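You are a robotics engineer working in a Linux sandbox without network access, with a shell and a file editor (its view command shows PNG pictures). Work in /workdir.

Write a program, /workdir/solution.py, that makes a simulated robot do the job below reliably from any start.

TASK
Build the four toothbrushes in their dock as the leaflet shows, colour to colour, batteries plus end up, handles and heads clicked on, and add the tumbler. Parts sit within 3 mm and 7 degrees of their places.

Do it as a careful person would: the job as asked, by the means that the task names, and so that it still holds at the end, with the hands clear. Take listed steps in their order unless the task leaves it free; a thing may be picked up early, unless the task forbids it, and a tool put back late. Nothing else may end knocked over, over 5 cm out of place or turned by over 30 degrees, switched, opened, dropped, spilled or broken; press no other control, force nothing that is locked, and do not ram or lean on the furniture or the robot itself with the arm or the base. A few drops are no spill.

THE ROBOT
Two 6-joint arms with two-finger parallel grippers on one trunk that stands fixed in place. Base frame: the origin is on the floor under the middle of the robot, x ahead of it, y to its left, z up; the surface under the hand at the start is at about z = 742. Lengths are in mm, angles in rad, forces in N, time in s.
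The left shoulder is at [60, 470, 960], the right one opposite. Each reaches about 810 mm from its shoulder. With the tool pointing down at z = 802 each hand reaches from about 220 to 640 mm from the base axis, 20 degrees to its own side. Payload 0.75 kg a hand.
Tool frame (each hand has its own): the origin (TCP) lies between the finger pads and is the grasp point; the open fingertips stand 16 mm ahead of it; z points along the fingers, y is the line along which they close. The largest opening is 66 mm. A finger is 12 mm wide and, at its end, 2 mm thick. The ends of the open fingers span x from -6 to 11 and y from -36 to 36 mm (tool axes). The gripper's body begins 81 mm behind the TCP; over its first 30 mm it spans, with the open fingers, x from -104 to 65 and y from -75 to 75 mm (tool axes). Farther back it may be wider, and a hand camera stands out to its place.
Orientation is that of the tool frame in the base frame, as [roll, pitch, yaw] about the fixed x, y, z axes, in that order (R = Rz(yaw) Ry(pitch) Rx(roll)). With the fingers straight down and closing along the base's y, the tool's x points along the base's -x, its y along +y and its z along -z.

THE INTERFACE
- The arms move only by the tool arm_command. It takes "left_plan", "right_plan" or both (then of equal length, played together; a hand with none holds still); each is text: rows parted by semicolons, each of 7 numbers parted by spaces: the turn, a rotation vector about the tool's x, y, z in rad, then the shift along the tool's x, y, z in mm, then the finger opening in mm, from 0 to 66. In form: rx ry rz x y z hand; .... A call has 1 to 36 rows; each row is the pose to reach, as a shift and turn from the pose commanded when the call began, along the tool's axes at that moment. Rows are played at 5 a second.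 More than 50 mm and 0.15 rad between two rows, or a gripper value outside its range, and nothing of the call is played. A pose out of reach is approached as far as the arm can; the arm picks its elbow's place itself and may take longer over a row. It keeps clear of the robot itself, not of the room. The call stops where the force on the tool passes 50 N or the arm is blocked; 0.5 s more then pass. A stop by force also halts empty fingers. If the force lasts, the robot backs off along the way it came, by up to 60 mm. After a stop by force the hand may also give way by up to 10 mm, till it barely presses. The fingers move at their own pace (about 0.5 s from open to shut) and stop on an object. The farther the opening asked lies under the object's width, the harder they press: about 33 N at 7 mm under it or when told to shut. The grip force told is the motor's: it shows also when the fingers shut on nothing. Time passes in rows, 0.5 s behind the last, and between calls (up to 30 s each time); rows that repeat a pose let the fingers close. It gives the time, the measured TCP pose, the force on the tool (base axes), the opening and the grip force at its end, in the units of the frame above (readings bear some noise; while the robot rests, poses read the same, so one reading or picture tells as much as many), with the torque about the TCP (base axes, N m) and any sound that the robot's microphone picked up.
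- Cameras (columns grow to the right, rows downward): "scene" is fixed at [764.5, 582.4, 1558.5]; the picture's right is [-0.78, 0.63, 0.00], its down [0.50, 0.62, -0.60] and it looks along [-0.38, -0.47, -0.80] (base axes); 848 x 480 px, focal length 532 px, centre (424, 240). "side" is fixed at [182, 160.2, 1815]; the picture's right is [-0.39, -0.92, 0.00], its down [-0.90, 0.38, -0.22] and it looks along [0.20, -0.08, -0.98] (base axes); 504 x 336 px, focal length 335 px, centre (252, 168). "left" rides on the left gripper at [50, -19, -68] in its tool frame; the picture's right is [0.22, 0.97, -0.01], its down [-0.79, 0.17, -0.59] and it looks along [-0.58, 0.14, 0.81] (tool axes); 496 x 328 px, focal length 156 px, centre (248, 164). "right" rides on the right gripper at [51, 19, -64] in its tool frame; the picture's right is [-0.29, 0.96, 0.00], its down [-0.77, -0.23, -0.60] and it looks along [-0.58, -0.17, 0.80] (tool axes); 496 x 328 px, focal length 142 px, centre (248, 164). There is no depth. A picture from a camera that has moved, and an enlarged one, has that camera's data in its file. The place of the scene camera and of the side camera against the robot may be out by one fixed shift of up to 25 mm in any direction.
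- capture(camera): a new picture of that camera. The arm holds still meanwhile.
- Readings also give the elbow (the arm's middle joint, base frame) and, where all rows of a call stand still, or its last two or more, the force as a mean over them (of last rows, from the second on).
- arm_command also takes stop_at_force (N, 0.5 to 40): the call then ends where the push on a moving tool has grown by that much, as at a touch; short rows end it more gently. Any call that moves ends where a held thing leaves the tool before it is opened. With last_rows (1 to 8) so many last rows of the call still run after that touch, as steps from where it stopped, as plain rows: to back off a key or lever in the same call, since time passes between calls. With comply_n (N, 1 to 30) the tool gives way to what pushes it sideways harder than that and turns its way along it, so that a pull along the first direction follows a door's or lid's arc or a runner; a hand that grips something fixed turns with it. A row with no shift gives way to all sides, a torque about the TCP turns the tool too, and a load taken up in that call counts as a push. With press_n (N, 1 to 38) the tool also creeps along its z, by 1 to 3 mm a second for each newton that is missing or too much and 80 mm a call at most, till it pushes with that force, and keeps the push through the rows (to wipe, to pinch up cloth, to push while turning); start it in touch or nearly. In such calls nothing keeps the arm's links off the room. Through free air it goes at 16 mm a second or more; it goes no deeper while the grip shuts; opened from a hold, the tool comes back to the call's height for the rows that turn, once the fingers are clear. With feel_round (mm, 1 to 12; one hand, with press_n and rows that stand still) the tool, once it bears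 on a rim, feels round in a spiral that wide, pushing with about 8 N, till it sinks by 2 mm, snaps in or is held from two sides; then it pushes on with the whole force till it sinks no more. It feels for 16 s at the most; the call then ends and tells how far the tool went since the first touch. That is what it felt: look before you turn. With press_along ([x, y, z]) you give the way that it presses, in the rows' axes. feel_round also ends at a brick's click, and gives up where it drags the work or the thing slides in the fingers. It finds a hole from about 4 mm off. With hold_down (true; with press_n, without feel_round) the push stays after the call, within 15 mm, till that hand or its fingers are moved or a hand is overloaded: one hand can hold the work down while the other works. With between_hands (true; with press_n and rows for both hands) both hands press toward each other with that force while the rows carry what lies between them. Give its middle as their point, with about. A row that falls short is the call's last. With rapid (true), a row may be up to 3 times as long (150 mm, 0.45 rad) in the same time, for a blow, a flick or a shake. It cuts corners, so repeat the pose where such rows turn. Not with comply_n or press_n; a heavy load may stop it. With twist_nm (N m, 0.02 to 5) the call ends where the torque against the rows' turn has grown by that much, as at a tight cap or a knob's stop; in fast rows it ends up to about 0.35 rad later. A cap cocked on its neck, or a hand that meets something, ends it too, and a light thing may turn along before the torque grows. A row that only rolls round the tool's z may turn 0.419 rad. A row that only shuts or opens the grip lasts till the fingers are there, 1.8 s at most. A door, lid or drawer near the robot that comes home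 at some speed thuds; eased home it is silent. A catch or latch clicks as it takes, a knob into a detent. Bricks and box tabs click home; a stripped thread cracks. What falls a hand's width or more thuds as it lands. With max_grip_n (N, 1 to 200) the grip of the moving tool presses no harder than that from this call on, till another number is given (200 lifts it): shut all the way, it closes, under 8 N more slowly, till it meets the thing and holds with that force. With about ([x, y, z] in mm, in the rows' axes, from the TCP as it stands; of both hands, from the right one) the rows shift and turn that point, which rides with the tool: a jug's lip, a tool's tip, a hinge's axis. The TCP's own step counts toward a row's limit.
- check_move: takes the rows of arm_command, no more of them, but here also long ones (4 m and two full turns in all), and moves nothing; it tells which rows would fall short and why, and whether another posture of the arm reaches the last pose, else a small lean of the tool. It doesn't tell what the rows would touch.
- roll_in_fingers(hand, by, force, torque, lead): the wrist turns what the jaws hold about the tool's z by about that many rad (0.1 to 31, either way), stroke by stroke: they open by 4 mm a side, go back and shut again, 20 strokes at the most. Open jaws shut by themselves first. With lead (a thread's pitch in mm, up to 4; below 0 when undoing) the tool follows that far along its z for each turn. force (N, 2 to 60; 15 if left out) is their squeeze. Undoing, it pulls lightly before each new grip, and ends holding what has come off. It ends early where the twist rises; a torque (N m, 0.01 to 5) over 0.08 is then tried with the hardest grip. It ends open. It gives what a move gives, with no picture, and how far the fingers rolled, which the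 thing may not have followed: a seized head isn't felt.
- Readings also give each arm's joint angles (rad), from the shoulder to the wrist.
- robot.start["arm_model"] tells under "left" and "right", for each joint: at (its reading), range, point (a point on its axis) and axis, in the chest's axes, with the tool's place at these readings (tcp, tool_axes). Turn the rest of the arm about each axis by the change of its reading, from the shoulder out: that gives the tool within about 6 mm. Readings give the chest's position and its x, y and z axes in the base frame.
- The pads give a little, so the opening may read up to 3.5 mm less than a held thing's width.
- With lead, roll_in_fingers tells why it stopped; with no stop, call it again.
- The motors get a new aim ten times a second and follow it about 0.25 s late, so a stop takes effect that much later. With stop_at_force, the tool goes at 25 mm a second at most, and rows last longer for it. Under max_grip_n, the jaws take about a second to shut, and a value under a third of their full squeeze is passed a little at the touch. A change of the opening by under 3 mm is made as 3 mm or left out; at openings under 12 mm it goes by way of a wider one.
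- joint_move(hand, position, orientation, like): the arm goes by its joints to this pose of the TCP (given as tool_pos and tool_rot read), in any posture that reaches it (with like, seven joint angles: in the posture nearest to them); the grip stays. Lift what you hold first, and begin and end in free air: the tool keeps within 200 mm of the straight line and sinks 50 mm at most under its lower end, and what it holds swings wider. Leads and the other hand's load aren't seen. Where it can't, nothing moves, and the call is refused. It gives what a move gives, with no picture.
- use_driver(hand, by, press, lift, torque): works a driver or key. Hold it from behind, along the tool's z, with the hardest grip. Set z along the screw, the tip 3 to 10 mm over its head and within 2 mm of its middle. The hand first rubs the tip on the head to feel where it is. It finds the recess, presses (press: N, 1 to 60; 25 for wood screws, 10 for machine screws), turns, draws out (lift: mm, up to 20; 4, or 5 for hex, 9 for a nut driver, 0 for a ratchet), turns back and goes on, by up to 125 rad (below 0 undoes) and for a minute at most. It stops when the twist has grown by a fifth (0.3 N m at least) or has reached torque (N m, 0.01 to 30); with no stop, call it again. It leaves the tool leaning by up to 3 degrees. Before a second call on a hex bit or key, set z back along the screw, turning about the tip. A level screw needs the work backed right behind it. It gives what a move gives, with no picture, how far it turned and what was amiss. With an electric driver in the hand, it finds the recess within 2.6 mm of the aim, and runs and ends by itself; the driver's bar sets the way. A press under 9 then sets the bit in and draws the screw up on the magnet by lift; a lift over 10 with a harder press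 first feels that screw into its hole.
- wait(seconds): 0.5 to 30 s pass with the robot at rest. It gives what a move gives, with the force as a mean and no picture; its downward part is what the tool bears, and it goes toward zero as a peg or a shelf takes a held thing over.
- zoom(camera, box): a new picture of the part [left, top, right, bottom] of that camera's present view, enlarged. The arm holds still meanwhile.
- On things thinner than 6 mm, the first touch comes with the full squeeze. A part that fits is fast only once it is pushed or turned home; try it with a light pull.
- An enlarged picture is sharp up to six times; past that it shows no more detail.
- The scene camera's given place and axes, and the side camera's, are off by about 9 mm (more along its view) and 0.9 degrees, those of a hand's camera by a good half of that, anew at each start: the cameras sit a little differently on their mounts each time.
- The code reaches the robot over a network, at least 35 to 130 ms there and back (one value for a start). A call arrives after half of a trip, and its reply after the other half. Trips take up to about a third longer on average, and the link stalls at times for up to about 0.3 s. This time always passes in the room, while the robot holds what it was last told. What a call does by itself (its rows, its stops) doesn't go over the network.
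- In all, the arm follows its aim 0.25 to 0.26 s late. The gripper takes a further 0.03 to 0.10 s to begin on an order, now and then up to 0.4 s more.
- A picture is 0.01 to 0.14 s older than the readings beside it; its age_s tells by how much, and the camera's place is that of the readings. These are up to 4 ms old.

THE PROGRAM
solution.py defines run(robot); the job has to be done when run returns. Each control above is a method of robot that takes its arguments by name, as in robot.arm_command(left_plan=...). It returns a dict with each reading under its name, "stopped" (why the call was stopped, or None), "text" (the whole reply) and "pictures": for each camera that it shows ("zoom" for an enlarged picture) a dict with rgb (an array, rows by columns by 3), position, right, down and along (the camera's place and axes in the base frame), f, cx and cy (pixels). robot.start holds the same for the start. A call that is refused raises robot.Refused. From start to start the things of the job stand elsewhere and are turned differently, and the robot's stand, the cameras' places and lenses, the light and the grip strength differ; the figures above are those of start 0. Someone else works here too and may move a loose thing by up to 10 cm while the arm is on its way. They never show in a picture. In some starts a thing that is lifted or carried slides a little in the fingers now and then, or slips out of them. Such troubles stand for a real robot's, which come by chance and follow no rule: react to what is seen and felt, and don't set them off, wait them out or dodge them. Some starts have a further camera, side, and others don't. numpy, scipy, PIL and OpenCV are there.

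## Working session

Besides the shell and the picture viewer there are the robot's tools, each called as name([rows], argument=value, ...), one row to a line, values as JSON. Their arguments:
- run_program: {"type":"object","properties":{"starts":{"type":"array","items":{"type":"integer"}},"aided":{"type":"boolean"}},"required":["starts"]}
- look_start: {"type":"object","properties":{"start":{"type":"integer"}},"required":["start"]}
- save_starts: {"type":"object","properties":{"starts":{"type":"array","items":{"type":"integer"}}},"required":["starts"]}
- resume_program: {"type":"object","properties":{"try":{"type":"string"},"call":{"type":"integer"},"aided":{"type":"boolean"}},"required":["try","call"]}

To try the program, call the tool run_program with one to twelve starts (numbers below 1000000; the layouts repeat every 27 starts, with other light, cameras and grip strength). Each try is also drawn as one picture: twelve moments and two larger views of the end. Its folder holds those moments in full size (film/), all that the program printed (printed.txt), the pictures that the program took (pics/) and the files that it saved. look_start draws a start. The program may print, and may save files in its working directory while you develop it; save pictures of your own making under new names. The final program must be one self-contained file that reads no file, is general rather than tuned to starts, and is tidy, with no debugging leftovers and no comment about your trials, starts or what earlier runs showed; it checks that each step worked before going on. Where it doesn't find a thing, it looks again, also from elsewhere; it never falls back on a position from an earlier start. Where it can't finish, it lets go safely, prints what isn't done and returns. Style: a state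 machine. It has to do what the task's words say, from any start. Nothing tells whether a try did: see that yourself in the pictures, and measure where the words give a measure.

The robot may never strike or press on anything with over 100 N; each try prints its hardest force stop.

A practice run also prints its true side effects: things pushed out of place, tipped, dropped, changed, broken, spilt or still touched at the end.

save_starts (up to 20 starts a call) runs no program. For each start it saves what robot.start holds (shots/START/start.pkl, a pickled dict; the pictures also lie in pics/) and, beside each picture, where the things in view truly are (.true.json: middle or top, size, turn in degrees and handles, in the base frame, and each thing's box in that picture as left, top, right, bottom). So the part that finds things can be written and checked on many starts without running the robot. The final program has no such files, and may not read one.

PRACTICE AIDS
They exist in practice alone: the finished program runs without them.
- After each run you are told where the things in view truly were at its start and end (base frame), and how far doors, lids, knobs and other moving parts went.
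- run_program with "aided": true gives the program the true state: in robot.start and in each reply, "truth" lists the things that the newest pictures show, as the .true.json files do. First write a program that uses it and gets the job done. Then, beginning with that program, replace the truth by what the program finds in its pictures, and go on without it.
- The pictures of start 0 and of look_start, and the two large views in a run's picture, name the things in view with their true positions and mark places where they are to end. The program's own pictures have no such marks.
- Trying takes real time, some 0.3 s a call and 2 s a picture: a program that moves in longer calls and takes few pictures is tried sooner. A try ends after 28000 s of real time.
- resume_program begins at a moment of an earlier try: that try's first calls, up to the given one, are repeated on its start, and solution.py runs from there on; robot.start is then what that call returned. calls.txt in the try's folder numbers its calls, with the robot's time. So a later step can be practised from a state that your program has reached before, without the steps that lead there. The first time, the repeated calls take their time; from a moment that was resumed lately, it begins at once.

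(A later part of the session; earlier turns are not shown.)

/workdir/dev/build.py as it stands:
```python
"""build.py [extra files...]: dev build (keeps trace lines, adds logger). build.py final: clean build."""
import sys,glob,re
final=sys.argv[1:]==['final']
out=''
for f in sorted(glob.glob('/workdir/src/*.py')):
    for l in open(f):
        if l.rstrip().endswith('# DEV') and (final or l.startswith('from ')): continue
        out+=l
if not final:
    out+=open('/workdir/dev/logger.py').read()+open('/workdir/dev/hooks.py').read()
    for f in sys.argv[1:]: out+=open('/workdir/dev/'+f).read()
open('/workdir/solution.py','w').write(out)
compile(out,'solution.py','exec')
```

run_program(starts=[14,15,16,17,18,19,20,21,22,23,24,25])

```text
start 14: the program ran to its end; ended at 1152 s after 809 calls; force stops 0; side effects: none; picture: runs/020_start14/film.png
truly, at the start (base frame, mm): toothbrush dock middle [348.0, 173.0, 754.0], turned -79.0 degrees; orange battery barrel middle [184.0, 615.0, 759.0], turned -153.0 degrees; battery middle [388.0, 659.0, 762.0], turned -108.0 degrees; green battery barrel middle [571.0, 230.0, 759.0], turned -96.0 degrees; battery middle [282.0, 126.0, 762.0], turned -177.0 degrees; purple battery barrel middle [318.0, 560.0, 759.0], turned -32.0 degrees; battery middle [234.0, 199.0, 762.0], turned -139.0 degrees; blue battery barrel middle [492.0, 191.0, 759.0], turned -61.0 degrees; battery middle [369.0, 364.0, 762.0], turned 178.0 degrees; rinsing tumbler middle [444.0, 244.0, 775.0], turned -77.0 degrees; orange motor handle middle [489.0, -27.0, 748.0], turned -100.0 degrees; orange brush head middle [267.0, -100.0, 785.0], turned -66.0 degrees; green motor handle middle [454.0, -252.0, 748.0], turned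 164.0 degrees; green brush head middle [263.0, -70.0, 785.0], turned -61.0 degrees; purple motor handle middle [385.0, -57.0, 748.0], turned -3.0 degrees; purple brush head middle [249.0, 8.0, 785.0], turned -40.0 degrees
truly, at the end (base frame, mm): toothbrush dock middle [348.0, 173.0, 754.0], turned -79.0 degrees; orange battery barrel middle [326.0, 285.0, 776.0], turned -46.0 degrees; battery middle [327.0, 285.0, 787.0], turned -131.0 degrees; green battery barrel middle [337.0, 232.0, 776.0], turned -164.0 degrees; battery middle [348.0, 179.0, 787.0], turned -137.0 degrees; purple battery barrel middle [348.0, 179.0, 776.0], turned 94.0 degrees; battery middle [359.0, 125.0, 787.0], turned -38.0 degrees; blue battery barrel middle [358.0, 125.0, 776.0], turned 134.0 degrees; battery middle [338.0, 232.0, 787.0], turned 127.0 degrees; rinsing tumbler middle [370.0, 64.0, 792.0], turned 49.0 degrees; orange motor handle middle [326.0, 285.0, 840.0], turned 75.0 degrees; orange brush head middle [325.0, 284.0, 909.0], turned -81.0 degrees; green motor handle middle [337.0, 232.0, 840.0], turned -57.0 degrees; green brush head middle [335.0, 231.0, 909.0], turned -80.0 degrees; purple motor handle middle [348.0, 179.0, 840.0], turned -164.0 degrees; purple brush head middle [346.0, 178.0, 909.0], turned -79.0 degrees
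Setback: the left arm stopped: out of reach
All four toothbrushes and the tumbler are in the dock.

start 15: the program ran to its end; ended at 1161 s after 792 calls; force stops 0; side effects: none; picture: runs/020_start15/film.png
truly, at the start (base frame, mm): toothbrush dock middle [404.0, 73.0, 763.0], turned -108.0 degrees; orange battery barrel middle [642.0, 461.0, 768.0], turned -2.0 degrees; battery middle [660.0, 413.0, 771.0], turned -120.0 degrees; green battery barrel middle [626.0, 249.0, 768.0], turned 59.0 degrees; battery middle [396.0, 547.0, 771.0], turned -154.0 degrees; purple battery barrel middle [395.0, 343.0, 768.0], turned -76.0 degrees; battery middle [261.0, 153.0, 771.0], turned 93.0 degrees; blue battery barrel middle [670.0, 316.0, 768.0], turned -35.0 degrees; battery middle [550.0, 97.0, 771.0], turned 27.0 degrees; rinsing tumbler middle [562.0, 13.0, 784.0], turned 148.0 degrees; orange motor handle middle [676.0, -263.0, 757.0], turned -89.0 degrees; orange brush head middle [314.0, -290.0, 794.0], turned -84.0 degrees; green motor handle middle [397.0, -446.0, 757.0], turned -168.0 degrees; green brush head middle [304.0, -189.0, 794.0], turned -84.0 degrees; purple motor handle middle [431.0, -317.0, 757.0], turned 50.0 degrees; purple brush head middle [309.0, -240.0, 794.0], turned -84.0 degrees
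truly, at the end (base frame, mm): toothbrush dock middle [403.0, 74.0, 763.0], turned -108.0 degrees; orange battery barrel middle [439.0, 181.0, 784.0], turned -48.0 degrees; battery middle [422.0, 130.0, 796.0], turned 178.0 degrees; battery middle [438.0, 180.0, 796.0], turned 154.0 degrees; purple battery barrel middle [406.0, 80.0, 784.0], turned -163.0 degrees; battery middle [406.0, 80.0, 796.0], turned 47.0 degrees; blue battery barrel middle [389.0, 28.0, 784.0], turned -111.0 degrees; battery middle [389.0, 29.0, 796.0], turned 36.0 degrees; rinsing tumbler middle [369.0, -30.0, 800.0], turned -146.0 degrees; orange motor handle middle [439.0, 181.0, 848.0], turned 75.0 degrees; orange brush head middle [437.0, 181.0, 916.0], turned -110.0 degrees; green motor handle middle [422.0, 130.0, 848.0], turned -150.0 degrees; green brush head middle [420.0, 131.0, 916.0], turned -109.0 degrees; purple motor handle middle [406.0, 80.0, 848.0], turned -98.0 degrees; purple brush head middle [404.0, 80.0, 916.0], turned -107.0 degrees; blue motor handle middle [389.0, 28.0, 848.0], turned -165.0 degrees
All four toothbrushes and the tumbler are in the dock.

start 16: the program ran to its end; ended at 1303 s after 877 calls; force stops 0; side effects: none; picture: runs/020_start16/film.png
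truly, at the start (base frame, mm): toothbrush dock middle [436.0, 35.0, 756.0], turned -93.0 degrees; orange battery barrel middle [356.0, 54.0, 761.0], turned 164.0 degrees; battery middle [562.0, 149.0, 764.0], turned 4.0 degrees; green battery barrel middle [630.0, 88.0, 761.0], turned -113.0 degrees; battery middle [556.0, 407.0, 764.0], turned -41.0 degrees; purple battery barrel middle [603.0, 25.0, 761.0], turned 76.0 degrees; battery middle [354.0, 240.0, 764.0], turned 175.0 degrees; blue battery barrel middle [623.0, 179.0, 761.0], turned 173.0 degrees; battery middle [467.0, 399.0, 764.0], turned -6.0 degrees; rinsing tumbler middle [528.0, -105.0, 776.0], turned -13.0 degrees; orange motor handle middle [544.0, -284.0, 751.0], turned -27.0 degrees; orange brush head middle [241.0, -381.0, 786.0], turned -109.0 degrees; green motor handle middle [375.0, -175.0, 751.0], turned -129.0 degrees; green brush head middle [253.0, -258.0, 786.0], turned -87.0 degrees; purple motor handle middle [556.0, 18.0, 751.0], turned -13.0 degrees; purple brush head middle [259.0, -303.0, 786.0], turned -125.0 degrees
truly, at the end (base frame, mm): toothbrush dock middle [436.0, 36.0, 756.0], turned -94.0 degrees; orange battery barrel middle [443.0, 143.0, 777.0], turned 143.0 degrees; battery middle [437.0, 42.0, 787.0], turned 73.0 degrees; green battery barrel middle [441.0, 92.0, 777.0], turned 124.0 degrees; purple battery barrel middle [437.0, 42.0, 777.0], turned 4.0 degrees; battery middle [434.0, -9.0, 787.0], turned 85.0 degrees; blue battery barrel middle [434.0, -9.0, 777.0], turned 168.0 degrees; battery middle [441.0, 91.0, 787.0], turned 21.0 degrees; rinsing tumbler middle [430.0, -67.0, 792.0], turned -4.0 degrees; orange motor handle middle [443.0, 143.0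, 837.0], turned 98.0 degrees; orange brush head middle [441.0, 143.0, 901.0], turned -94.0 degrees; green motor handle middle [441.0, 92.0, 837.0], turned -143.0 degrees; green brush head middle [439.0, 92.0, 901.0], turned -94.0 degrees; purple motor handle middle [437.0, 42.0, 837.0], turned -172.0 degrees; purple brush head middle [435.0, 41.0, 901.0], turned -95.0 degrees; blue motor handle middle [434.0, -9.0, 837.0], turned -171.0 degrees
Setback: the purple barrel is no longer where it was
Setback: the purple barrel is not seen where it was
Setback: no hand can bring the purple barrel to its place
Setback: no hand can bring the purple barrel to its place
Setback: no hand can bring the purple barrel to its place
Setback: no hand can bring the purple barrel to its place
All four toothbrushes and the tumbler are in the dock.

start 17: the program ran to its end; ended at 1173 s after 803 calls; force stops 0; side effects: none; picture: runs/020_start17/film.png
truly, at the start (base frame, mm): toothbrush dock middle [353.0, -70.0, 750.0], turned 98.0 degrees; orange battery barrel middle [482.0, 56.0, 756.0], turned 22.0 degrees; battery middle [529.0, 120.0, 759.0], turned -62.0 degrees; green battery barrel middle [543.0, 228.0, 756.0], turned -173.0 degrees; battery middle [331.0, 313.0, 759.0], turned 9.0 degrees; purple battery barrel middle [308.0, 143.0, 756.0], turned -71.0 degrees; battery middle [532.0, -150.0, 759.0], turned 115.0 degrees; blue battery barrel middle [324.0, 362.0, 756.0], turned 65.0 degrees; battery middle [463.0, -59.0, 759.0], turned -68.0 degrees; rinsing tumbler middle [536.0, 329.0, 772.0], turned -140.0 degrees; orange motor handle middle [548.0, 8.0, 745.0], turned -156.0 degrees; orange brush head middle [230.0, -482.0, 782.0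], turned -94.0 degrees; green motor handle middle [536.0, -356.0, 745.0], turned 164.0 degrees; green brush head middle [237.0, -390.0, 782.0], turned -94.0 degrees; purple motor handle middle [476.0, -211.0, 745.0], turned -163.0 degrees; purple brush head middle [233.0, -436.0, 782.0], turned -94.0 degrees
truly, at the end (base frame, mm): toothbrush dock middle [353.0, -69.0, 750.0], turned 98.0 degrees; orange battery barrel middle [369.0, -187.0, 773.0], turned 145.0 degrees; green battery barrel middle [362.0, -132.0, 773.0], turned 98.0 degrees; purple battery barrel middle [354.0, -76.0, 773.0], turned 5.0 degrees; battery middle [345.0, -20.0, 785.0], turned 145.0 degrees; blue battery barrel middle [346.0, -20.0, 773.0], turned -85.0 degrees; battery middle [354.0, -76.0, 785.0], turned -79.0 degrees; rinsing tumbler middle [338.0, 45.0, 790.0], turned 171.0 degrees; orange motor handle middle [369.0, -187.0, 840.0], turned -48.0 degrees; orange brush head middle [371.0, -186.0, 911.0], turned 95.0 degrees; green motor handle middle [362.0, -132.0, 840.0], turned -42.0 degrees; green brush head middle [364.0, -132.0, 912.0], turned 98.0 degrees; purple motor handle middle [354.0, -76.0, 840.0], turned -34.0 degrees; purple brush head middle [356.0, -76.0, 913.0], turned 97.0 degrees; blue motor handle middle [346.0, -20.0, 840.0], turned -42.0 degrees; blue brush head middle [348.0, -19.0, 912.0], turned 98.0 degrees
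Setback: the right arm stopped: out of reach
Setback: the right arm stopped: out of reach
Setback: the right arm stopped: out of reach
Setback: the right arm stopped: out of reach
Setback: the right arm stopped: out of reach
All four toothbrushes and the tumbler are in the dock.

start 18: the program ran to its end; ended at 1150 s after 780 calls; force stops 0; side effects: none; picture: runs/020_start18/film.png
truly, at the start (base frame, mm): toothbrush dock middle [400.0, -54.0, 749.0], turned -103.0 degrees; orange battery barrel middle [510.0, 3.0, 754.0], turned 151.0 degrees; battery middle [620.0, 151.0, 757.0], turned -91.0 degrees; green battery barrel middle [612.0, 392.0, 754.0], turned -131.0 degrees; battery middle [497.0, 268.0, 757.0], turned 13.0 degrees; purple battery barrel middle [662.0, 193.0, 754.0], turned -82.0 degrees; battery middle [347.0, 358.0, 757.0], turned -173.0 degrees; blue battery barrel middle [474.0, 393.0, 754.0], turned -146.0 degrees; battery middle [495.0, -57.0, 757.0], turned -6.0 degrees; rinsing tumbler middle [484.0, -117.0, 769.0], turned 51.0 degrees; orange motor handle middle [429.0, -528.0, 745.0], turned -23.0 degrees; orange brush head middle [294.0, -410.0, 779.0], turned -139.0 degrees; green motor handle middle [444.0, -404.0, 745.0], turned -160.0 degrees; green brush head middle [328.0, -377.0, 779.0], turned -129.0 degrees; purple motor handle middle [571.0, 56.0, 745.0], turned 174.0 degrees; purple brush head middle [314.0, -339.0, 779.0], turned -88.0 degrees
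truly, at the end (base frame, mm): toothbrush dock middle [400.0, -54.0, 749.0], turned -103.0 degrees; orange battery barrel middle [422.0, 47.0, 769.0], turned 124.0 degrees; battery middle [391.0, -96.0, 779.0], turned -117.0 degrees; green battery barrel middle [412.0, -1.0, 769.0], turned 131.0 degrees; battery middle [413.0, -1.0, 779.0], turned -25.0 degrees; purple battery barrel middle [401.0, -49.0, 769.0], turned -121.0 degrees; battery middle [423.0, 47.0, 779.0], turned 68.0 degrees; blue battery barrel middle [391.0, -96.0, 769.0], turned 25.0 degrees; battery middle [401.0, -48.0, 779.0], turned -17.0 degrees; rinsing tumbler middle [378.0, -151.0, 784.0], turned 28.0 degrees; orange motor handle middle [422.0, 47.0, 827.0], turned 179.0 degrees; orange brush head middle [421.0, 47.0, 889.0], turned -101.0 degrees; green motor handle middle [412.0, -1.0, 827.0], turned 179.0 degrees; green brush head middle [411.0, 0.0, 889.0], turned -102.0 degrees; purple motor handle middle [401.0, -49.0, 827.0], turned 147.0 degrees; purple brush head middle [399.0, -48.0, 889.0], turned -105.0 degrees
Setback: no hand can bring the blue handle to its place
Setback: no hand can bring the blue handle to its place
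Setback: no hand can bring the blue handle to its place
Setback: no hand can bring the blue handle to its place
Setback: no hand can bring the blue handle to its place
All four toothbrushes and the tumbler are in the dock.

start 19: the program ran to its end; ended at 989 s after 691 calls; force stops 0; side effects: none; picture: runs/020_start19/film.png
truly, at the start (base frame, mm): toothbrush dock middle [399.0, -65.0, 764.0], turned -88.0 degrees; orange battery barrel middle [309.0, -162.0, 768.0], turned 75.0 degrees; battery middle [317.0, 218.0, 771.0], turned 29.0 degrees; green battery barrel middle [402.0, 350.0, 768.0], turned 20.0 degrees; battery middle [514.0, 54.0, 771.0], turned -39.0 degrees; purple battery barrel middle [238.0, 253.0, 768.0], turned -147.0 degrees; battery middle [525.0, 169.0, 771.0], turned 117.0 degrees; blue battery barrel middle [349.0, 317.0, 768.0], turned -138.0 degrees; battery middle [369.0, 404.0, 771.0], turned 100.0 degrees; rinsing tumbler middle [485.0, -17.0, 783.0], turned 163.0 degrees; orange motor handle middle [387.0, -402.0, 759.0], turned -13.0 degrees; orange brush head middle [247.0, -395.0, 794.0], turned -97.0 degrees; green motor handle middle [695.0, -357.0, 759.0], turned -120.0 degrees; green brush head middle [262.0, -442.0, 794.0], turned -49.0 degrees; purple motor handle middle [407.0, -523.0, 759.0], turned 142.0 degrees; purple brush head middle [235.0, -337.0, 794.0], turned -86.0 degrees
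truly, at the end (base frame, mm): toothbrush dock middle [398.0, -63.0, 764.0], turned -88.0 degrees; orange battery barrel middle [395.0, 41.0, 783.0], turned 45.0 degrees; green battery barrel middle [396.0, -8.0, 783.0], turned -94.0 degrees; purple battery barrel middle [398.0, -57.0, 783.0], turned -41.0 degrees; battery middle [397.0, -9.0, 794.0], turned 94.0 degrees; blue battery barrel middle [400.0, -106.0, 783.0], turned 34.0 degrees; battery middle [395.0, 40.0, 794.0], turned 114.0 degrees; rinsing tumbler middle [402.0, -163.0, 798.0], turned 177.0 degrees; orange motor handle middle [395.0, 41.0, 842.0], turned -167.0 degrees; orange brush head middle [393.0, 41.0, 904.0], turned -86.0 degrees; green motor handle middle [396.0, -8.0, 842.0], turned 50.0 degrees; green brush head middle [395.0, -8.0, 905.0], turned -88.0 degrees; purple motor handle middle [398.0, -57.0, 842.0], turned 163.0 degrees; purple brush head middle [397.0, -57.0, 904.0], turned -87.0 degrees; blue motor handle middle [400.0, -106.0, 842.0], turned -39.0 degrees; blue brush head middle [398.0, -106.0, 904.0], turned -88.0 degrees
All four toothbrushes and the tumbler are in the dock.

start 20: the program ran to its end; ended at 980 s after 710 calls; force stops 0; side effects: none; picture: runs/020_start20/film.png
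truly, at the start (base frame, mm): toothbrush dock middle [311.0, 51.0, 751.0], turned 85.0 degrees; orange battery barrel middle [250.0, 305.0, 756.0], turned 0.0 degrees; battery middle [536.0, 61.0, 760.0], turned -99.0 degrees; green battery barrel middle [459.0, 71.0, 756.0], turned -15.0 degrees; battery middle [495.0, 182.0, 760.0], turned -94.0 degrees; purple battery barrel middle [265.0, 511.0, 756.0], turned 33.0 degrees; battery middle [447.0, 163.0, 760.0], turned -113.0 degrees; blue battery barrel middle [553.0, 258.0, 756.0], turned -165.0 degrees; battery middle [322.0, 287.0, 760.0], turned -95.0 degrees; rinsing tumbler middle [586.0, -38.0, 773.0], turned 101.0 degrees; orange motor handle middle [432.0, -291.0, 745.0], turned 15.0 degrees; orange brush head middle [354.0, -246.0, 782.0], turned -120.0 degrees; green motor handle middle [517.0, -324.0, 745.0], turned 41.0 degrees; green brush head middle [349.0, -180.0, 782.0], turned -103.0 degrees; purple motor handle middle [445.0, -15.0, 745.0], turned 84.0 degrees; purple brush head middle [328.0, -295.0, 782.0], turned -95.0 degrees
truly, at the end (base frame, mm): toothbrush dock middle [311.0, 51.0, 751.0], turned 85.0 degrees; orange battery barrel middle [301.0, -65.0, 773.0], turned 93.0 degrees; battery middle [315.0, 100.0, 785.0], turned -159.0 degrees; green battery barrel middle [306.0, -11.0, 773.0], turned -33.0 degrees; battery middle [306.0, -11.0, 785.0], turned -125.0 degrees; purple battery barrel middle [311.0, 45.0, 773.0], turned 176.0 degrees; battery middle [311.0, 45.0, 785.0], turned -142.0 degrees; blue battery barrel middle [315.0, 100.0, 773.0], turned 133.0 degrees; battery middle [302.0, -65.0, 785.0], turned -48.0 degrees; rinsing tumbler middle [321.0, 164.0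, 790.0], turned 22.0 degrees; orange motor handle middle [301.0, -65.0, 838.0], turned -25.0 degrees; orange brush head middle [303.0, -65.0, 910.0], turned 85.0 degrees; green motor handle middle [306.0, -11.0, 838.0], turned -16.0 degrees; green brush head middle [308.0, -11.0, 908.0], turned 86.0 degrees; purple motor handle middle [311.0, 45.0, 838.0], turned -45.0 degrees; purple brush head middle [313.0, 45.0, 909.0], turned 83.0 degrees
All four toothbrushes and the tumbler are in the dock.

start 21: the program ran to its end; ended at 1116 s after 797 calls; force stops 0; side effects: none; picture: runs/020_start21/film.png
truly, at the start (base frame, mm): toothbrush dock middle [429.0, 54.0, 756.0], turned -101.0 degrees; orange battery barrel middle [621.0, 351.0, 761.0], turned 35.0 degrees; battery middle [281.0, 464.0, 765.0], turned 176.0 degrees; green battery barrel middle [588.0, 448.0, 761.0], turned -42.0 degrees; battery middle [527.0, 578.0, 765.0], turned 86.0 degrees; purple battery barrel middle [453.0, 371.0, 761.0], turned -23.0 degrees; battery middle [414.0, 512.0, 765.0], turned -111.0 degrees; blue battery barrel middle [510.0, 221.0, 761.0], turned 3.0 degrees; battery middle [601.0, 85.0, 765.0], turned 105.0 degrees; rinsing tumbler middle [360.0, 353.0, 777.0], turned -85.0 degrees; orange motor handle middle [532.0, -219.0, 751.0], turned -154.0 degrees; orange brush head middle [217.0, -169.0, 788.0], turned -75.0 degrees; green motor handle middle [327.0, -430.0, 751.0], turned 68.0 degrees; green brush head middle [249.0, -248.0, 788.0], turned -79.0 degrees; purple motor handle middle [480.0, -379.0, 751.0], turned -74.0 degrees; purple brush head middle [256.0, -296.0, 788.0], turned -89.0 degrees
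truly, at the end (base frame, mm): toothbrush dock middle [429.0, 54.0, 756.0], turned -101.0 degrees; orange battery barrel middle [450.0, 161.0, 777.0], turned -16.0 degrees; battery middle [440.0, 111.0, 789.0], turned 26.0 degrees; green battery barrel middle [440.0, 111.0, 777.0], turned -110.0 degrees; battery middle [431.0, 60.0, 789.0], turned 19.0 degrees; purple battery barrel middle [431.0, 60.0, 777.0], turned -169.0 degrees; battery middle [450.0, 161.0, 789.0], turned -112.0 degrees; blue battery barrel middle [421.0, 9.0, 777.0], turned 47.0 degrees; battery middle [421.0, 9.0, 789.0], turned 94.0 degrees; rinsing tumbler middle [409.0, -51.0, 793.0], turned -174.0 degrees; orange motor handle middle [450.0, 161.0, 839.0], turned -143.0 degrees; orange brush head middle [449.0, 162.0, 905.0], turned -102.0 degrees; green motor handle middle [440.0, 111.0, 839.0], turned 91.0 degrees; green brush head middle [438.0, 111.0, 905.0], turned -101.0 degrees; purple motor handle middle [431.0, 60.0, 839.0], turned -91.0 degrees; purple brush head middle [429.0, 60.0, 905.0], turned -99.0 degrees
Setback: the blue head is not seen where it was
All four toothbrushes and the tumbler are in the dock.

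start 22: the program ran to its end; ended at 2595 s after 1811 calls; force stops 0; side effects: none; picture: runs/020_start22/film.png
truly, at the start (base frame, mm): toothbrush dock middle [438.0, 25.0, 754.0], turned -20.0 degrees; orange battery barrel middle [569.0, 186.0, 759.0], turned -177.0 degrees; battery middle [376.0, 200.0, 761.0], turned -49.0 degrees; green battery barrel middle [567.0, 399.0, 759.0], turned 106.0 degrees; battery middle [322.0, 330.0, 761.0], turned -148.0 degrees; purple battery barrel middle [292.0, 161.0, 759.0], turned -51.0 degrees; battery middle [279.0, 316.0, 761.0], turned 71.0 degrees; blue battery barrel middle [272.0, 414.0, 759.0], turned -148.0 degrees; battery middle [413.0, -132.0, 761.0], turned 2.0 degrees; rinsing tumbler middle [493.0, 126.0, 773.0], turned 136.0 degrees; orange motor handle middle [482.0, -496.0, 749.0], turned 132.0 degrees; orange brush head middle [302.0, -283.0, 783.0], turned -91.0 degrees; green motor handle middle [415.0, -311.0, 749.0], turned 100.0 degrees; green brush head middle [320.0, -236.0, 783.0], turned -123.0 degrees; purple motor handle middle [654.0, -347.0, 749.0], turned -110.0 degrees; purple brush head middle [319.0, -135.0, 783.0], turned -90.0 degrees
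truly, at the end (base frame, mm): toothbrush dock middle [438.0, 25.0, 754.0], turned -20.0 degrees; orange battery barrel middle [342.0, 59.0, 773.0], turned 163.0 degrees; green battery barrel middle [388.0, 43.0, 773.0], turned 46.0 degrees; battery middle [388.0, 44.0, 784.0], turned -82.0 degrees; purple battery barrel middle [433.0, 27.0, 773.0], turned 22.0 degrees; battery middle [342.0, 59.0, 784.0], turned -61.0 degrees; blue battery barrel middle [443.0, -127.0, 751.0], turned 5.0 degrees; rinsing tumbler middle [532.0, -9.0, 788.0], turned 120.0 degrees; orange motor handle middle [342.0, 59.0, 831.0], turned -166.0 degrees; orange brush head middle [342.0, 58.0, 892.0], turned -19.0 degrees; green motor handle middle [388.0, 43.0, 831.0], turned -143.0 degrees; green brush head middle [387.0, 42.0, 892.0], turned -19.0 degrees; purple motor handle middle [433.0, 27.0, 831.0], turned -151.0 degrees; purple brush head middle [433.0, 25.0, 893.0], turned -19.0 degrees; blue motor handle middle [442.0, -185.0, 749.0], turned 9.0 degrees; blue brush head middle [441.0, -251.0, 746.0], turned -1.0 degrees
Setback: the dock does not look as it did
Setback: the dock does not look as it did
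Setback: the blue head does not sit in the fingers as it should
Setback: the blue head does not sit in the fingers as it should
Setback: the right arm stopped: stopped in row 32 (right hand): the held thing left the tool; the commanded pose is now the measured one
Setback: the blue handle is not in its place
Setback: the dock does not look as it did
Setback: the dock does not look as it did
Setback: the blue barrel is not in its place
Setback: the blue barrel is not to be found
Setback: the blue barrel is not to be found
Setback: the tumbler is not seen where it was
Setback: the blue barrel is not to be found
Not done: blue barrel, blue handle, blue head

start 23: the program ran to its end; ended at 1015 s after 744 calls; force stops 0; side effects: none; picture: runs/020_start23/film.png
truly, at the start (base frame, mm): toothbrush dock middle [399.0, 80.0, 766.0], turned -93.0 degrees; orange battery barrel middle [236.0, 187.0, 771.0], turned 89.0 degrees; battery middle [522.0, 199.0, 774.0], turned 155.0 degrees; green battery barrel middle [345.0, 393.0, 771.0], turned -175.0 degrees; battery middle [233.0, 122.0, 774.0], turned -137.0 degrees; purple battery barrel middle [547.0, 448.0, 771.0], turned 93.0 degrees; battery middle [409.0, 316.0, 774.0], turned -85.0 degrees; blue battery barrel middle [554.0, 508.0, 771.0], turned 38.0 degrees; battery middle [288.0, 199.0, 774.0], turned -177.0 degrees; rinsing tumbler middle [538.0, 108.0, 786.0], turned 136.0 degrees; orange motor handle middle [347.0, -366.0, 761.0], turned -52.0 degrees; orange brush head middle [212.0, -219.0, 797.0], turned -102.0 degrees; green motor handle middle [464.0, -332.0, 761.0], turned 95.0 degrees; green brush head middle [240.0, -311.0, 797.0], turned -106.0 degrees; purple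 motor handle middle [466.0, -194.0, 761.0], turned -152.0 degrees; purple brush head middle [237.0, -260.0, 797.0], turned -79.0 degrees
truly, at the end (base frame, mm): toothbrush dock middle [399.0, 80.0, 766.0], turned -93.0 degrees; orange battery barrel middle [405.0, 186.0, 786.0], turned -176.0 degrees; battery middle [397.0, 35.0, 797.0], turned 147.0 degrees; green battery barrel middle [401.0, 137.0, 786.0], turned 54.0 degrees; purple battery barrel middle [399.0, 86.0, 786.0], turned 19.0 degrees; battery middle [406.0, 186.0, 797.0], turned -178.0 degrees; blue battery barrel middle [397.0, 35.0, 786.0], turned -61.0 degrees; rinsing tumbler middle [393.0, -23.0, 801.0], turned -139.0 degrees; orange motor handle middle [405.0, 186.0, 846.0], turned -134.0 degrees; orange brush head middle [403.0, 187.0, 910.0], turned -95.0 degrees; green motor handle middle [401.0, 137.0, 846.0], turned -150.0 degrees; purple motor handle middle [399.0, 86.0, 846.0], turned -83.0 degrees; purple brush head middle [397.0, 86.0, 910.0], turned -92.0 degrees; blue motor handle middle [397.0, 35.0, 846.0], turned 173.0 degrees; blue brush head middle [395.0, 36.0, 910.0], turned -94.0 degrees; battery block middle [487.0, 378.0, 759.0], turned -92.0 degrees
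Setback: the purple head is no longer where it was
Setback: the purple head is no longer where it was
All four toothbrushes and the tumbler are in the dock.

start 24: the program ran to its end; ended at 1145 s after 808 calls; force stops 0; side effects: none; picture: runs/020_start24/film.png
truly, at the start (base frame, mm): toothbrush dock middle [466.0, 92.0, 762.0], turned -90.0 degrees; orange battery barrel middle [565.0, 155.0, 767.0], turned -46.0 degrees; battery middle [657.0, 439.0, 770.0], turned -169.0 degrees; green battery barrel middle [601.0, 335.0, 767.0], turned 172.0 degrees; battery middle [493.0, 354.0, 770.0], turned 13.0 degrees; purple battery barrel middle [363.0, 238.0, 767.0], turned -88.0 degrees; battery middle [655.0, 478.0, 770.0], turned 68.0 degrees; blue battery barrel middle [333.0, 313.0, 767.0], turned -125.0 degrees; battery middle [504.0, 424.0, 770.0], turned 77.0 degrees; rinsing tumbler middle [557.0, 93.0, 782.0], turned -21.0 degrees; orange motor handle middle [561.0, -203.0, 757.0], turned 71.0 degrees; orange brush head middle [292.0, -173.0, 792.0], turned -99.0 degrees; green motor handle middle [605.0, -390.0, 757.0], turned 5.0 degrees; green brush head middle [285.0, -297.0, 792.0], turned -131.0 degrees; purple motor handle middle [413.0, -150.0, 757.0], turned 77.0 degrees; purple brush head middle [281.0, -253.0, 792.0], turned -122.0 degrees
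truly, at the end (base frame, mm): toothbrush dock middle [466.0, 92.0, 762.0], turned -90.0 degrees; orange battery barrel middle [466.0, 196.0, 782.0], turned -60.0 degrees; green battery barrel middle [466.0, 146.0, 782.0], turned 114.0 degrees; purple battery barrel middle [466.0, 97.0, 782.0], turned -157.0 degrees; blue battery barrel middle [466.0, 47.0, 782.0], turned 119.0 degrees; rinsing tumbler middle [466.0, -11.0, 797.0], turned 96.0 degrees; orange motor handle middle [466.0, 196.0, 841.0], turned -102.0 degrees; orange brush head middle [465.0, 196.0, 904.0], turned -92.0 degrees; green motor handle middle [466.0, 146.0, 841.0], turned -146.0 degrees; green brush head middle [464.0, 146.0, 905.0], turned -92.0 degrees; purple motor handle middle [466.0, 97.0, 841.0], turned -154.0 degrees; purple brush head middle [464.0, 97.0, 904.0], turned -91.0 degrees; blue motor handle middle [466.0, 47.0, 841.0], turned -104.0 degrees; blue brush head middle [464.0, 47.0, 904.0], turned -92.0 degrees; peg board middle [282.0, -239.0, 759.0], turned -93.0 degrees; battery block middle [549.0, 379.0, 756.0], turned -92.0 degrees
All four toothbrushes and the tumbler are in the dock.

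start 25: the program ran to its end; ended at 1246 s after 881 calls; force stops 0; side effects: none; picture: runs/020_start25/film.png
truly, at the start (base frame, mm): toothbrush dock middle [409.0, -126.0, 750.0], turned -98.0 degrees; orange battery barrel middle [414.0, 278.0, 756.0], turned 116.0 degrees; battery middle [354.0, 318.0, 759.0], turned 50.0 degrees; green battery barrel middle [533.0, 39.0, 756.0], turned 25.0 degrees; battery middle [541.0, 267.0, 759.0], turned 88.0 degrees; purple battery barrel middle [642.0, 96.0, 756.0], turned 88.0 degrees; battery middle [507.0, 133.0, 759.0], turned -108.0 degrees; blue battery barrel middle [334.0, 91.0, 756.0], turned -137.0 degrees; battery middle [399.0, 128.0, 759.0], turned -157.0 degrees; rinsing tumbler middle [604.0, -91.0, 772.0], turned 33.0 degrees; orange motor handle middle [591.0, -360.0, 745.0], turned 153.0 degrees; orange brush head middle [260.0, -337.0, 783.0], turned -91.0 degrees; green motor handle middle [518.0, -163.0, 745.0], turned 66.0 degrees; green brush head middle [231.0, -432.0, 783.0], turned -110.0 degrees; purple motor handle middle [520.0, -469.0, 745.0], turned 35.0 degrees; purple brush head middle [256.0, -394.0, 783.0], turned -86.0 degrees
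truly, at the end (base frame, mm): toothbrush dock middle [409.0, -126.0, 750.0], turned -98.0 degrees; battery middle [424.0, -14.0, 784.0], turned 131.0 degrees; green battery barrel middle [417.0, -67.0, 772.0], turned 4.0 degrees; battery middle [418.0, -67.0, 784.0], turned 103.0 degrees; purple battery barrel middle [410.0, -120.0, 772.0], turned 22.0 degrees; blue battery barrel middle [403.0, -173.0, 772.0], turned -109.0 degrees; battery middle [403.0, -173.0, 784.0], turned -88.0 degrees; rinsing tumbler middle [395.0, -237.0, 788.0], turned 71.0 degrees; orange motor handle middle [424.0, -13.0, 837.0], turned 156.0 degrees; orange brush head middle [423.0, -13.0, 905.0], turned -100.0 degrees; green motor handle middle [417.0, -67.0, 837.0], turned 176.0 degrees; green brush head middle [416.0, -66.0, 905.0], turned -97.0 degrees; purple motor handle middle [410.0, -120.0, 837.0], turned 153.0 degrees; purple brush head middle [408.0, -120.0, 905.0], turned -100.0 degrees; blue motor handle middle [403.0, -173.0, 837.0], turned -19.0 degrees; blue brush head middle [401.0, -173.0, 905.0], turned -97.0 degrees
Setback: the dock does not look as it did
Setback: the dock does not look as it did
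Setback: the orange handle is not in its place
All four toothbrushes and the tumbler are in the dock.
```

View /workdir/runs/020_start22/film.png

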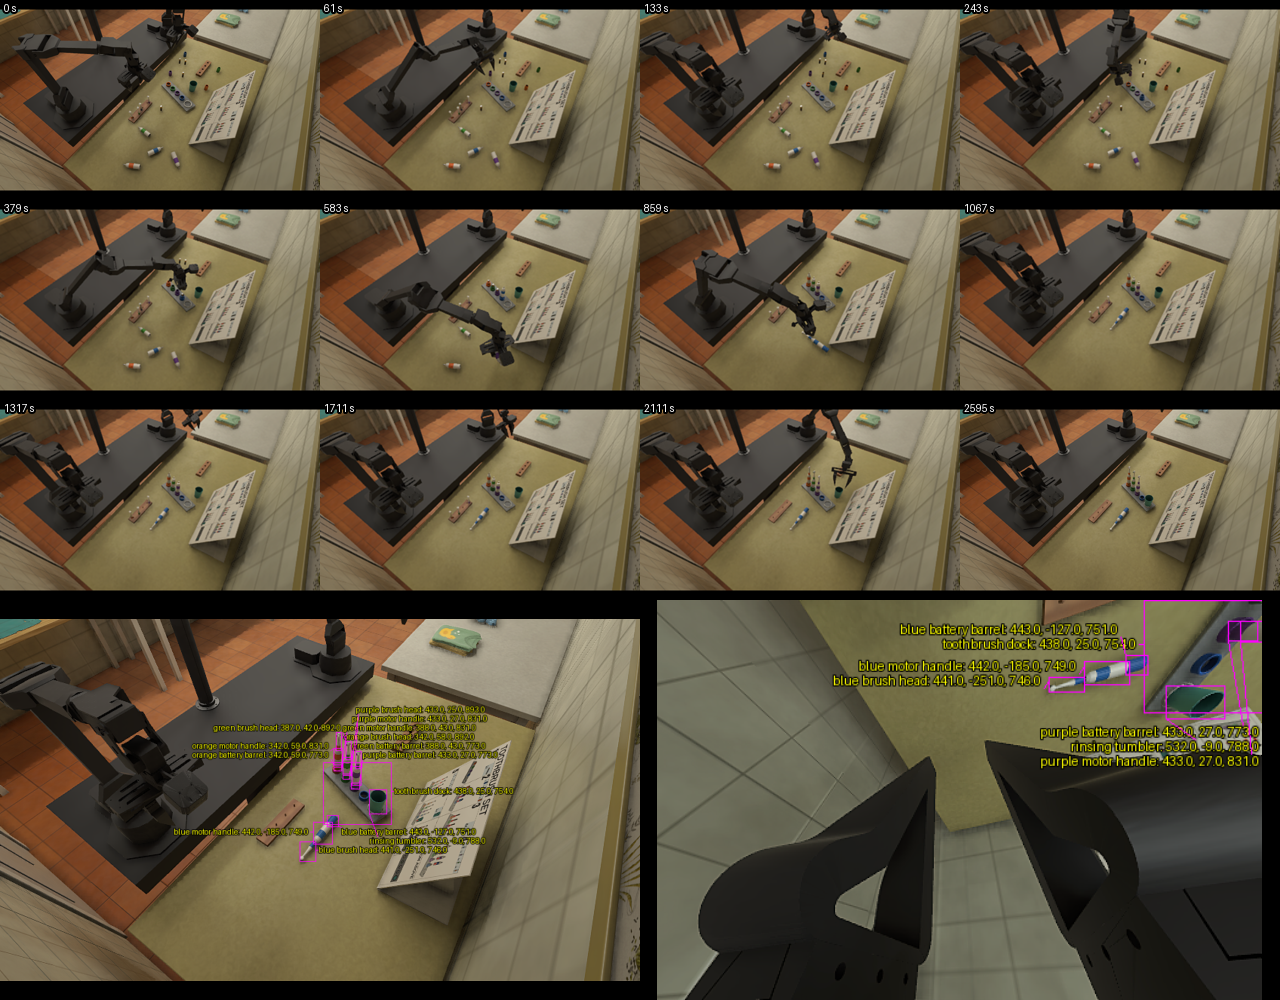

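```bash
cd /workdir && ls runs/020_start22 && ls runs/020_start22/pics | wc -l && cat dev/logger.py dev/hooks.py && cat dev/state.py dev/show.py dev/tr.py dev/tx.py dev/summ.py; df -h . | tail -1
```

```text
calls.txt
film
film.png
pics
printed.txt
solution.py
1760

import pickle, time, os, traceback
class Logged:
    def __init__(self, robot):
        self._r=robot; self.start=robot.start; self.Refused=robot.Refused; self.log=[('start',{},self._strip(robot.start,0))]; self.n=0
    def _strip(self,r,n):
        d={a:b for a,b in r.items() if a!='pictures'}
        d['pictures']={}
        for c,p in r.get('pictures',{}).items():
            d['pictures'][c]={a:b for a,b in p.items() if a!='rgb'}
        return d
    def __getattr__(self,name):
        def f(**k):
            try: r=getattr(self._r,name)(**k)
            except self.Refused as e:
                print('REFUSED',name,str(k)[:200],e); raise
            self.n+=1
            self.log.append((name,k,self._strip(r,self.n)))
            return r
        return f
    def note(self,name,**k): self.log.append(('note:'+name,k,{}))
    def save(self): pickle.dump(self.log,open('log.pkl','wb'))

np.set_printoptions(precision=2,suppress=True,linewidth=220,legacy='1.25')
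_T=open('trace.txt','w'); _R=[None]
def trace(*a):
    r=_R[0]; print('[%d]'%r.n,*[('%.2f'%x if isinstance(x,float) else x) for x in a],file=_T); _T.flush()
_look=Arm.look
def _look2(self,*a,**k):
    v=_look(self,*a,**k); self.robot.note('view',T=v.T,tool=self.tool,gap=self.gap,balance=self.balance,side=self.side,n=self.robot.n); v.n=self.robot.n; return v
Arm.look=_look2
_run=globals().get('run')
def run(robot):
    robot=Logged(robot); _R[0]=robot; t=time.process_time()
    try: (globals().get('main') or _run)(robot)
    except Exception: traceback.print_exc(); trace(traceback.format_exc())
    trace('cpu',time.process_time()-t); robot.save()

def note_state(job,maps=True):
    room=job.room; a=room.arms
    _R[0].note('state',x=np.concatenate([np.r_[m.offsets,twist_between(np.eye(4),m.base),twist_between(np.eye(4),m.tip)] for m in a]),dock=(room.dock.colours,room.dock.scale,room.dock.T),leaflet=room.leaflet,parts=[(p.kind,p.colour,p.T,p.seat) for p in room.parts],flags=[(p.in_dock,p.done,p.clicked) for p in room.parts],mounts=[m.mount for m in a],finds=list(room.finds),uneven=list(room.uneven),maps=maps and (room.bare.copy(),room.clutter.copy(),room.to_clutter.astype('f2')),n=_R[0].n,arms=[(m.q,m.gap,m.held and room.parts.index(m.held),m.grip) for m in a],leg=job.leg and (a.index(job.leg.arm),tuple(job.leg.grip),job.leg.stop),part=job.part and room.parts.index(job.part))
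def true_offset(room,part):
    L=[t for n,k,x in _R[0].log[::-1][:5] for t in x.get('truth',[])]; D=[t for t in L if 'dock' in t['name']]
    P=[t for t in L if t['name'].endswith(part.kind) and (part.colour>3 or COLOUR_NAMES[part.colour] in t['name'])]
    if not D or not P: return ''
    T=pose(axis_rot(2,np.radians(D[0]['yaw'])),[*D[0]['centre'][:2],D[0]['foot_top_z'][0]])@part.home
    return min([np.r_[apply(inverse(T),[*t['centre'][:2],t['foot_top_z'][0]]),t['tilt'],t['yaw']-D[0]['yaw']].round(1) for t in P],key=lambda o:abs(o[:2]).sum())
def _noting(name):
    f=getattr(Job,name)
    def g(self):
        if self.room.parts: note_state(self)
        return f(self)
    g.__name__=name; setattr(Job,name,g)
for _n in ('take','seat','verify','recover','search','stop_over','adjust','locate','finish'): _noting(_n)
_J=[None]; _init=Job.__init__
def _init2(self,robot): _J[0]=self; _init(self,robot)
Job.__init__=_init2
def _probing(name):
    f=globals()[name]
    def g(room,arm,*a,**k):
        if room.parts and not room.searching:
            note_state(_J[0],False); _R[0].note('probe',fn=name,side=room.arms.index(arm),a=[('part',room.parts.index(x)) if isinstance(x,Part) else x for x in a],k=k,n=_R[0].n)
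        return f(room,arm,*a,**k)
    globals()[name]=g
for _n in ('look_closely','fit_in_hand','see_place','see_dock'): _probing(_n)
from common import *
import g_plan,f_find
from g_plan import *
class Fake:
    def __init__(s,S): s.start=dict(S,pictures={c:withrgb(p) for c,p in S['pictures'].items()})
def restore(run):
    log=load(run); r=Fake(log[0][2]); st=[k for n,k,_ in log if n=='note:state'][0]
    arms=[Arm(r,s) for s in ('left','right')]; room=Room(arms)
    for a,e in zip(arms,st['x'][:36].reshape(2,18)): a.set_errors(e); a.q=PARKED.copy()
    room.dock=Dock(*st['dock']); room.table=room.dock.T[2,3]; room.leaflet=st['leaflet']; room.searching=False; room.bare,room.clutter,room.to_clutter=st['maps']
    for k,c,T,seat in st['parts']: p=Part(k,c,room.dock.scale,seat); p.T=T; room.parts.append(p)
    room.finds+=[p.middle()[:2] for p in room.parts if p.T is not None]; room.to_clutter=room.to_clutter.astype(float)
    return log,room
def views(log):
    out={}
    for i,(n,k,r) in enumerate(log):
        if n=='note:view':
            p=list(log[i-1][2]['pictures'].values())[0]; out[k['n']]=(p,k)
    return out
def mkview(p,k):
    v=View(withrgb(p),k['T'],k['balance'])
    for sign in (-1,1):
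        for first in (0,1): v.hide(apply(k['tool'],finger_corners(k['gap'],sign,FINGER[first:2+2*first])),1.5+v.f/120)
    v.n=k['n']; return v
def bgr(v): return np.clip(v.rgb[:,:,::-1],0,255).astype('u1').copy()

def draw_room(room,title=''):
    im=np.full(room.bare.shape+(3,),150,'u1'); im[room.bare]=235; im[room.clutter]=(150,150,255); im[room.to_clutter==0]=(0,0,200)
    im=cv2.resize(im[::-1,::-1],None,fx=3,fy=3,interpolation=cv2.INTER_NEAREST)
    px=lambda p:(int((684-p[1])*3/8),int((804-p[0])*3/8)); C=[(0,128,255),(0,160,0),(200,0,160),(255,100,0),(160,160,0),0,0,(0,0,0)]
    cv2.polylines(im,[np.array([px(c) for c in room.dock.corners()[[0,2,6,4]]])],True,(0,0,0))
    for p in room.parts:
        if p.T is not None:
            for s in p.spheres(p.T): cv2.circle(im,px(s),int(s[3]*3/8),C[p.colour],-1)
    if room.leaflet: T,lo,hi=room.leaflet; cv2.line(im,px(apply(T,[lo[0],0,0])),px(apply(T,[hi[0],0,0])),(255,0,0),2)
    cv2.putText(im,title,(5,15),0,.5,(0,0,0)); return im

_cache={}
def at(run,n):
    """room as of the last state note at or before call n, and the view n"""
    if run not in _cache:
        log=load(run); r=Fake(log[0][2]); _cache[run]=log,[Arm(r,s) for s in ('left','right')],views(log)
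    log,arms,V=_cache[run]
    st=[k for m,k,_ in log if m=='note:state' and k['n']<n] or [k for m,k,_ in log if m=='note:state'][:1]; st=st[-1]
    room=Room(arms)
    for a,e in zip(arms,st['x'][:36].reshape(2,18)): a.set_errors(e)
    room.dock=Dock(*st['dock']); room.table=room.dock.T[2,3]; room.leaflet=st['leaflet']; room.searching=False; room.finds=st.get('finds',room.finds); room.uneven=st.get('uneven',room.uneven)
    room.bare,room.clutter,room.to_clutter=([k['maps'] for m,k,_ in log if m=='note:state' and k['maps'] and k['n']<=st['n']] or [(room.bare,room.clutter,room.to_clutter)])[-1]; room.to_clutter=room.to_clutter.astype(float)
    for (k,c,T,seat),fl in zip(st['parts'],st['flags']):
        p=Part(k,c,room.dock.scale,seat); p.T=T; p.in_dock,p.done,p.clicked=fl; room.parts.append(p)
    for a,(q,gap,held,grip) in zip(arms,st['arms']):
        a.q,a.gap,a.grip=q,gap,grip; a.held=None if held is None else room.parts[held]
    room.st=st; room.part=None if st['part'] is None else room.parts[st['part']]
    return room,(mkview(*V[n]) if n in V else None)
def named(room,name): return [p for p in room.parts if str(p)==name][0]
"""show.py run n n n: pictures by call number"""
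from common import *
def pics(log):
    out={}; c=0
    for n,k,r in log[1:]:
        if n.startswith('note'): continue
        c+=1
        for p in r['pictures'].values(): out[c]=p
    return out
if __name__=='__main__':
    ims=[]
    for a in sys.argv[1:]:
        if 'start' in a: P=pics(load(a)); continue
        n=min(k for k in P if k>=int(a)); im=cv2.imread(P[n]['file']); cv2.putText(im,str(n),(5,20),0,.7,(255,255,255),2); ims.append(im)
    grid(ims,min(4,len(ims)),'../v/a.png')
"""tr.py run name from to: true places of lying/moving things over time"""
from common import *
log=load(sys.argv[1]); c=0; seen=[]
for n,k,r in log[1:]:
    if n.startswith('note'): continue
    c+=1
    if int(sys.argv[3])<=c<=int(sys.argv[4]):
        for t in r.get('truth',[]):
            if sys.argv[2] in t['name'] and (t['tilt']>5 or len(sys.argv)>5):
                key=(tuple(t['centre']),t['tilt'])
                if key not in seen[-3:]: print(c,r.get('time'),t['name'],t['centre'],t['tilt'],t['yaw']); seen.append(key)
"""tx.py run from to: calls with gap/force"""
import re
from common import *
log=load(sys.argv[1]); c=0
for n,k,r in log[1:]:
    if n.startswith('note'): continue
    c+=1
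    if int(sys.argv[2])<=c<=int(sys.argv[3]):
        s='left' if 'left' in str(k)[:30] else 'right'
        print(c,n,r.get('time'),s,'rows',str(k).count(';')+1,r.get(s+'_tool_pos'),'gap',r.get(s+'_finger_gap'),'grip',r.get(s+'_grasp_force'),'F',r.get(s+'_ft_force'),r.get('stopped'),re.findall('heard.*',r['text']))
"""summ.py run [kind]: one line per seat"""
import sys,glob,re
kind=sys.argv[2] if len(sys.argv)>2 else ''
for d in sorted(glob.glob('/workdir/runs/%s*'%sys.argv[1]),key=lambda s:int(s.split('start')[1])):
    line=None; print(d.split('/')[-1]); plan=''
    for l in open(d+'/trace.txt'):
        l=re.sub(r'\s+',' ',l.strip()); n=l.split(' ')[0]; t=l[len(n)+1:]
        nums=lambda s:[float(x) for x in re.findall(r'-?\d+\.?\d*',s)]
        if t.startswith('plan'): m=re.search(r'end (\S+) side (\d) grip (\(.*?\))',t); plan='%s %s'%('LR'[int(m[2])],m[3].replace(' ',''))
        if t.startswith('STATE seat'):
            if line and kind in line: print(line)
            line=' %s %s %s'%(n,t[11:],plan)
        elif line is None: continue
        elif t.startswith('settle'): st=nums(t)
        elif t.startswith('enter'): v=nums(t); line+=' | s%d(%.1f %.1f) e(%.1f %.1f %.1f F%.0f)'%(*st[:3],*v[1:4],v[6])
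        elif t.startswith('down'): v=nums(t); line+=' d(%.1f %.1f %.1f F%.0f)'%(*v[:3],v[5]); last=None
        elif t.startswith('push'): v=nums(t); line=re.sub(r' p\d+\(.*\)$','',line)+' p%d(%.1f %.1f %.1f F%.0f c%d)'%(v[0],*v[1:4],v[6],v[7])
        elif t.startswith('offset'): v=nums(t); line+=' o(%.1f %.1f %.1f)'%tuple(v[:3])
        elif t.startswith(('STATE locate','STATE review','STATE search')):
            if kind in line: print(line)
            line=None
/dev/vda        252G  8.2G   73G  11% /
```

```bash
cd /workdir/runs/020_start22 && head -5 calls.txt | cut -c1-250; wc -l calls.txt; ls pics | head -8; cat ../../dev/common.py
```

```text
1 1.3 s joint_move
2 4.0 s arm_command
3 4.9 s joint_move
4 9.5 s arm_command
5 9.6 s zoom
1811 calls.txt
000_left.json
000_left.png
000_right.json
000_right.png
000_scene.json
000_scene.png
000_side.json
000_side.png
import sys,glob,pickle,json,os
sys.path.insert(0,'/workdir/src'); sys.path.insert(0,'/workdir')
import numpy as np, cv2
np.set_printoptions(precision=2,suppress=True,linewidth=200)
from plot import *
def load(run):
    d=glob.glob(f'/workdir/runs/{run}')[0]
    log=pickle.load(open(d+'/log.pkl','rb'))
    files=sorted([f for f in glob.glob(d+'/pics/*.png') if not os.path.basename(f).startswith('000_')],key=lambda f:int(os.path.basename(f).split('_')[0]))
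    i=0
    for n,k,r in log:
        for c,p in r.get('pictures',{}).items():
            if n=='start': p['file']=f'{d}/pics/000_{c}.png'
            elif 'saved' in p: p['file']=d+'/'+p['saved']
            else:
                p['file']=files[i] if i<len(files) else None; i+=1
    return log
def withrgb(p):
    return dict(p,rgb=cv2.imread(p['file'])[:,:,::-1].copy())
def draw_fit(fit,up=1,k=0):
    e=fit.edges[k]; im=np.clip(e.view.rgb[:,:,::-1],0,255).astype('u1').copy()
    im[e.view.free==0]=im[e.view.free==0]//2+np.array([60,0,0],'u1')
    im=cv2.resize(im,None,fx=up,fy=up,interpolation=cv2.INTER_CUBIC)
    P=e.view.project(e.points@fit.T[:3,:3].T+fit.T[:3,3])
    for p,g in zip(P,fit.inliers()[k]): cv2.circle(im,tuple(int(x) for x in np.round(((p+.5)*up-.5)*16)),16,(0,255,255) if g else (0,0,255),-1,cv2.LINE_AA,4)
    cv2.putText(im,'%.2f %d'%(fit.share,fit.count),(5,15),0,.5,(255,255,255))
    return im
```

```bash
cd /workdir && cp solution.py v/final_020.py && python dev/build.py
```

```text
(no output)
```

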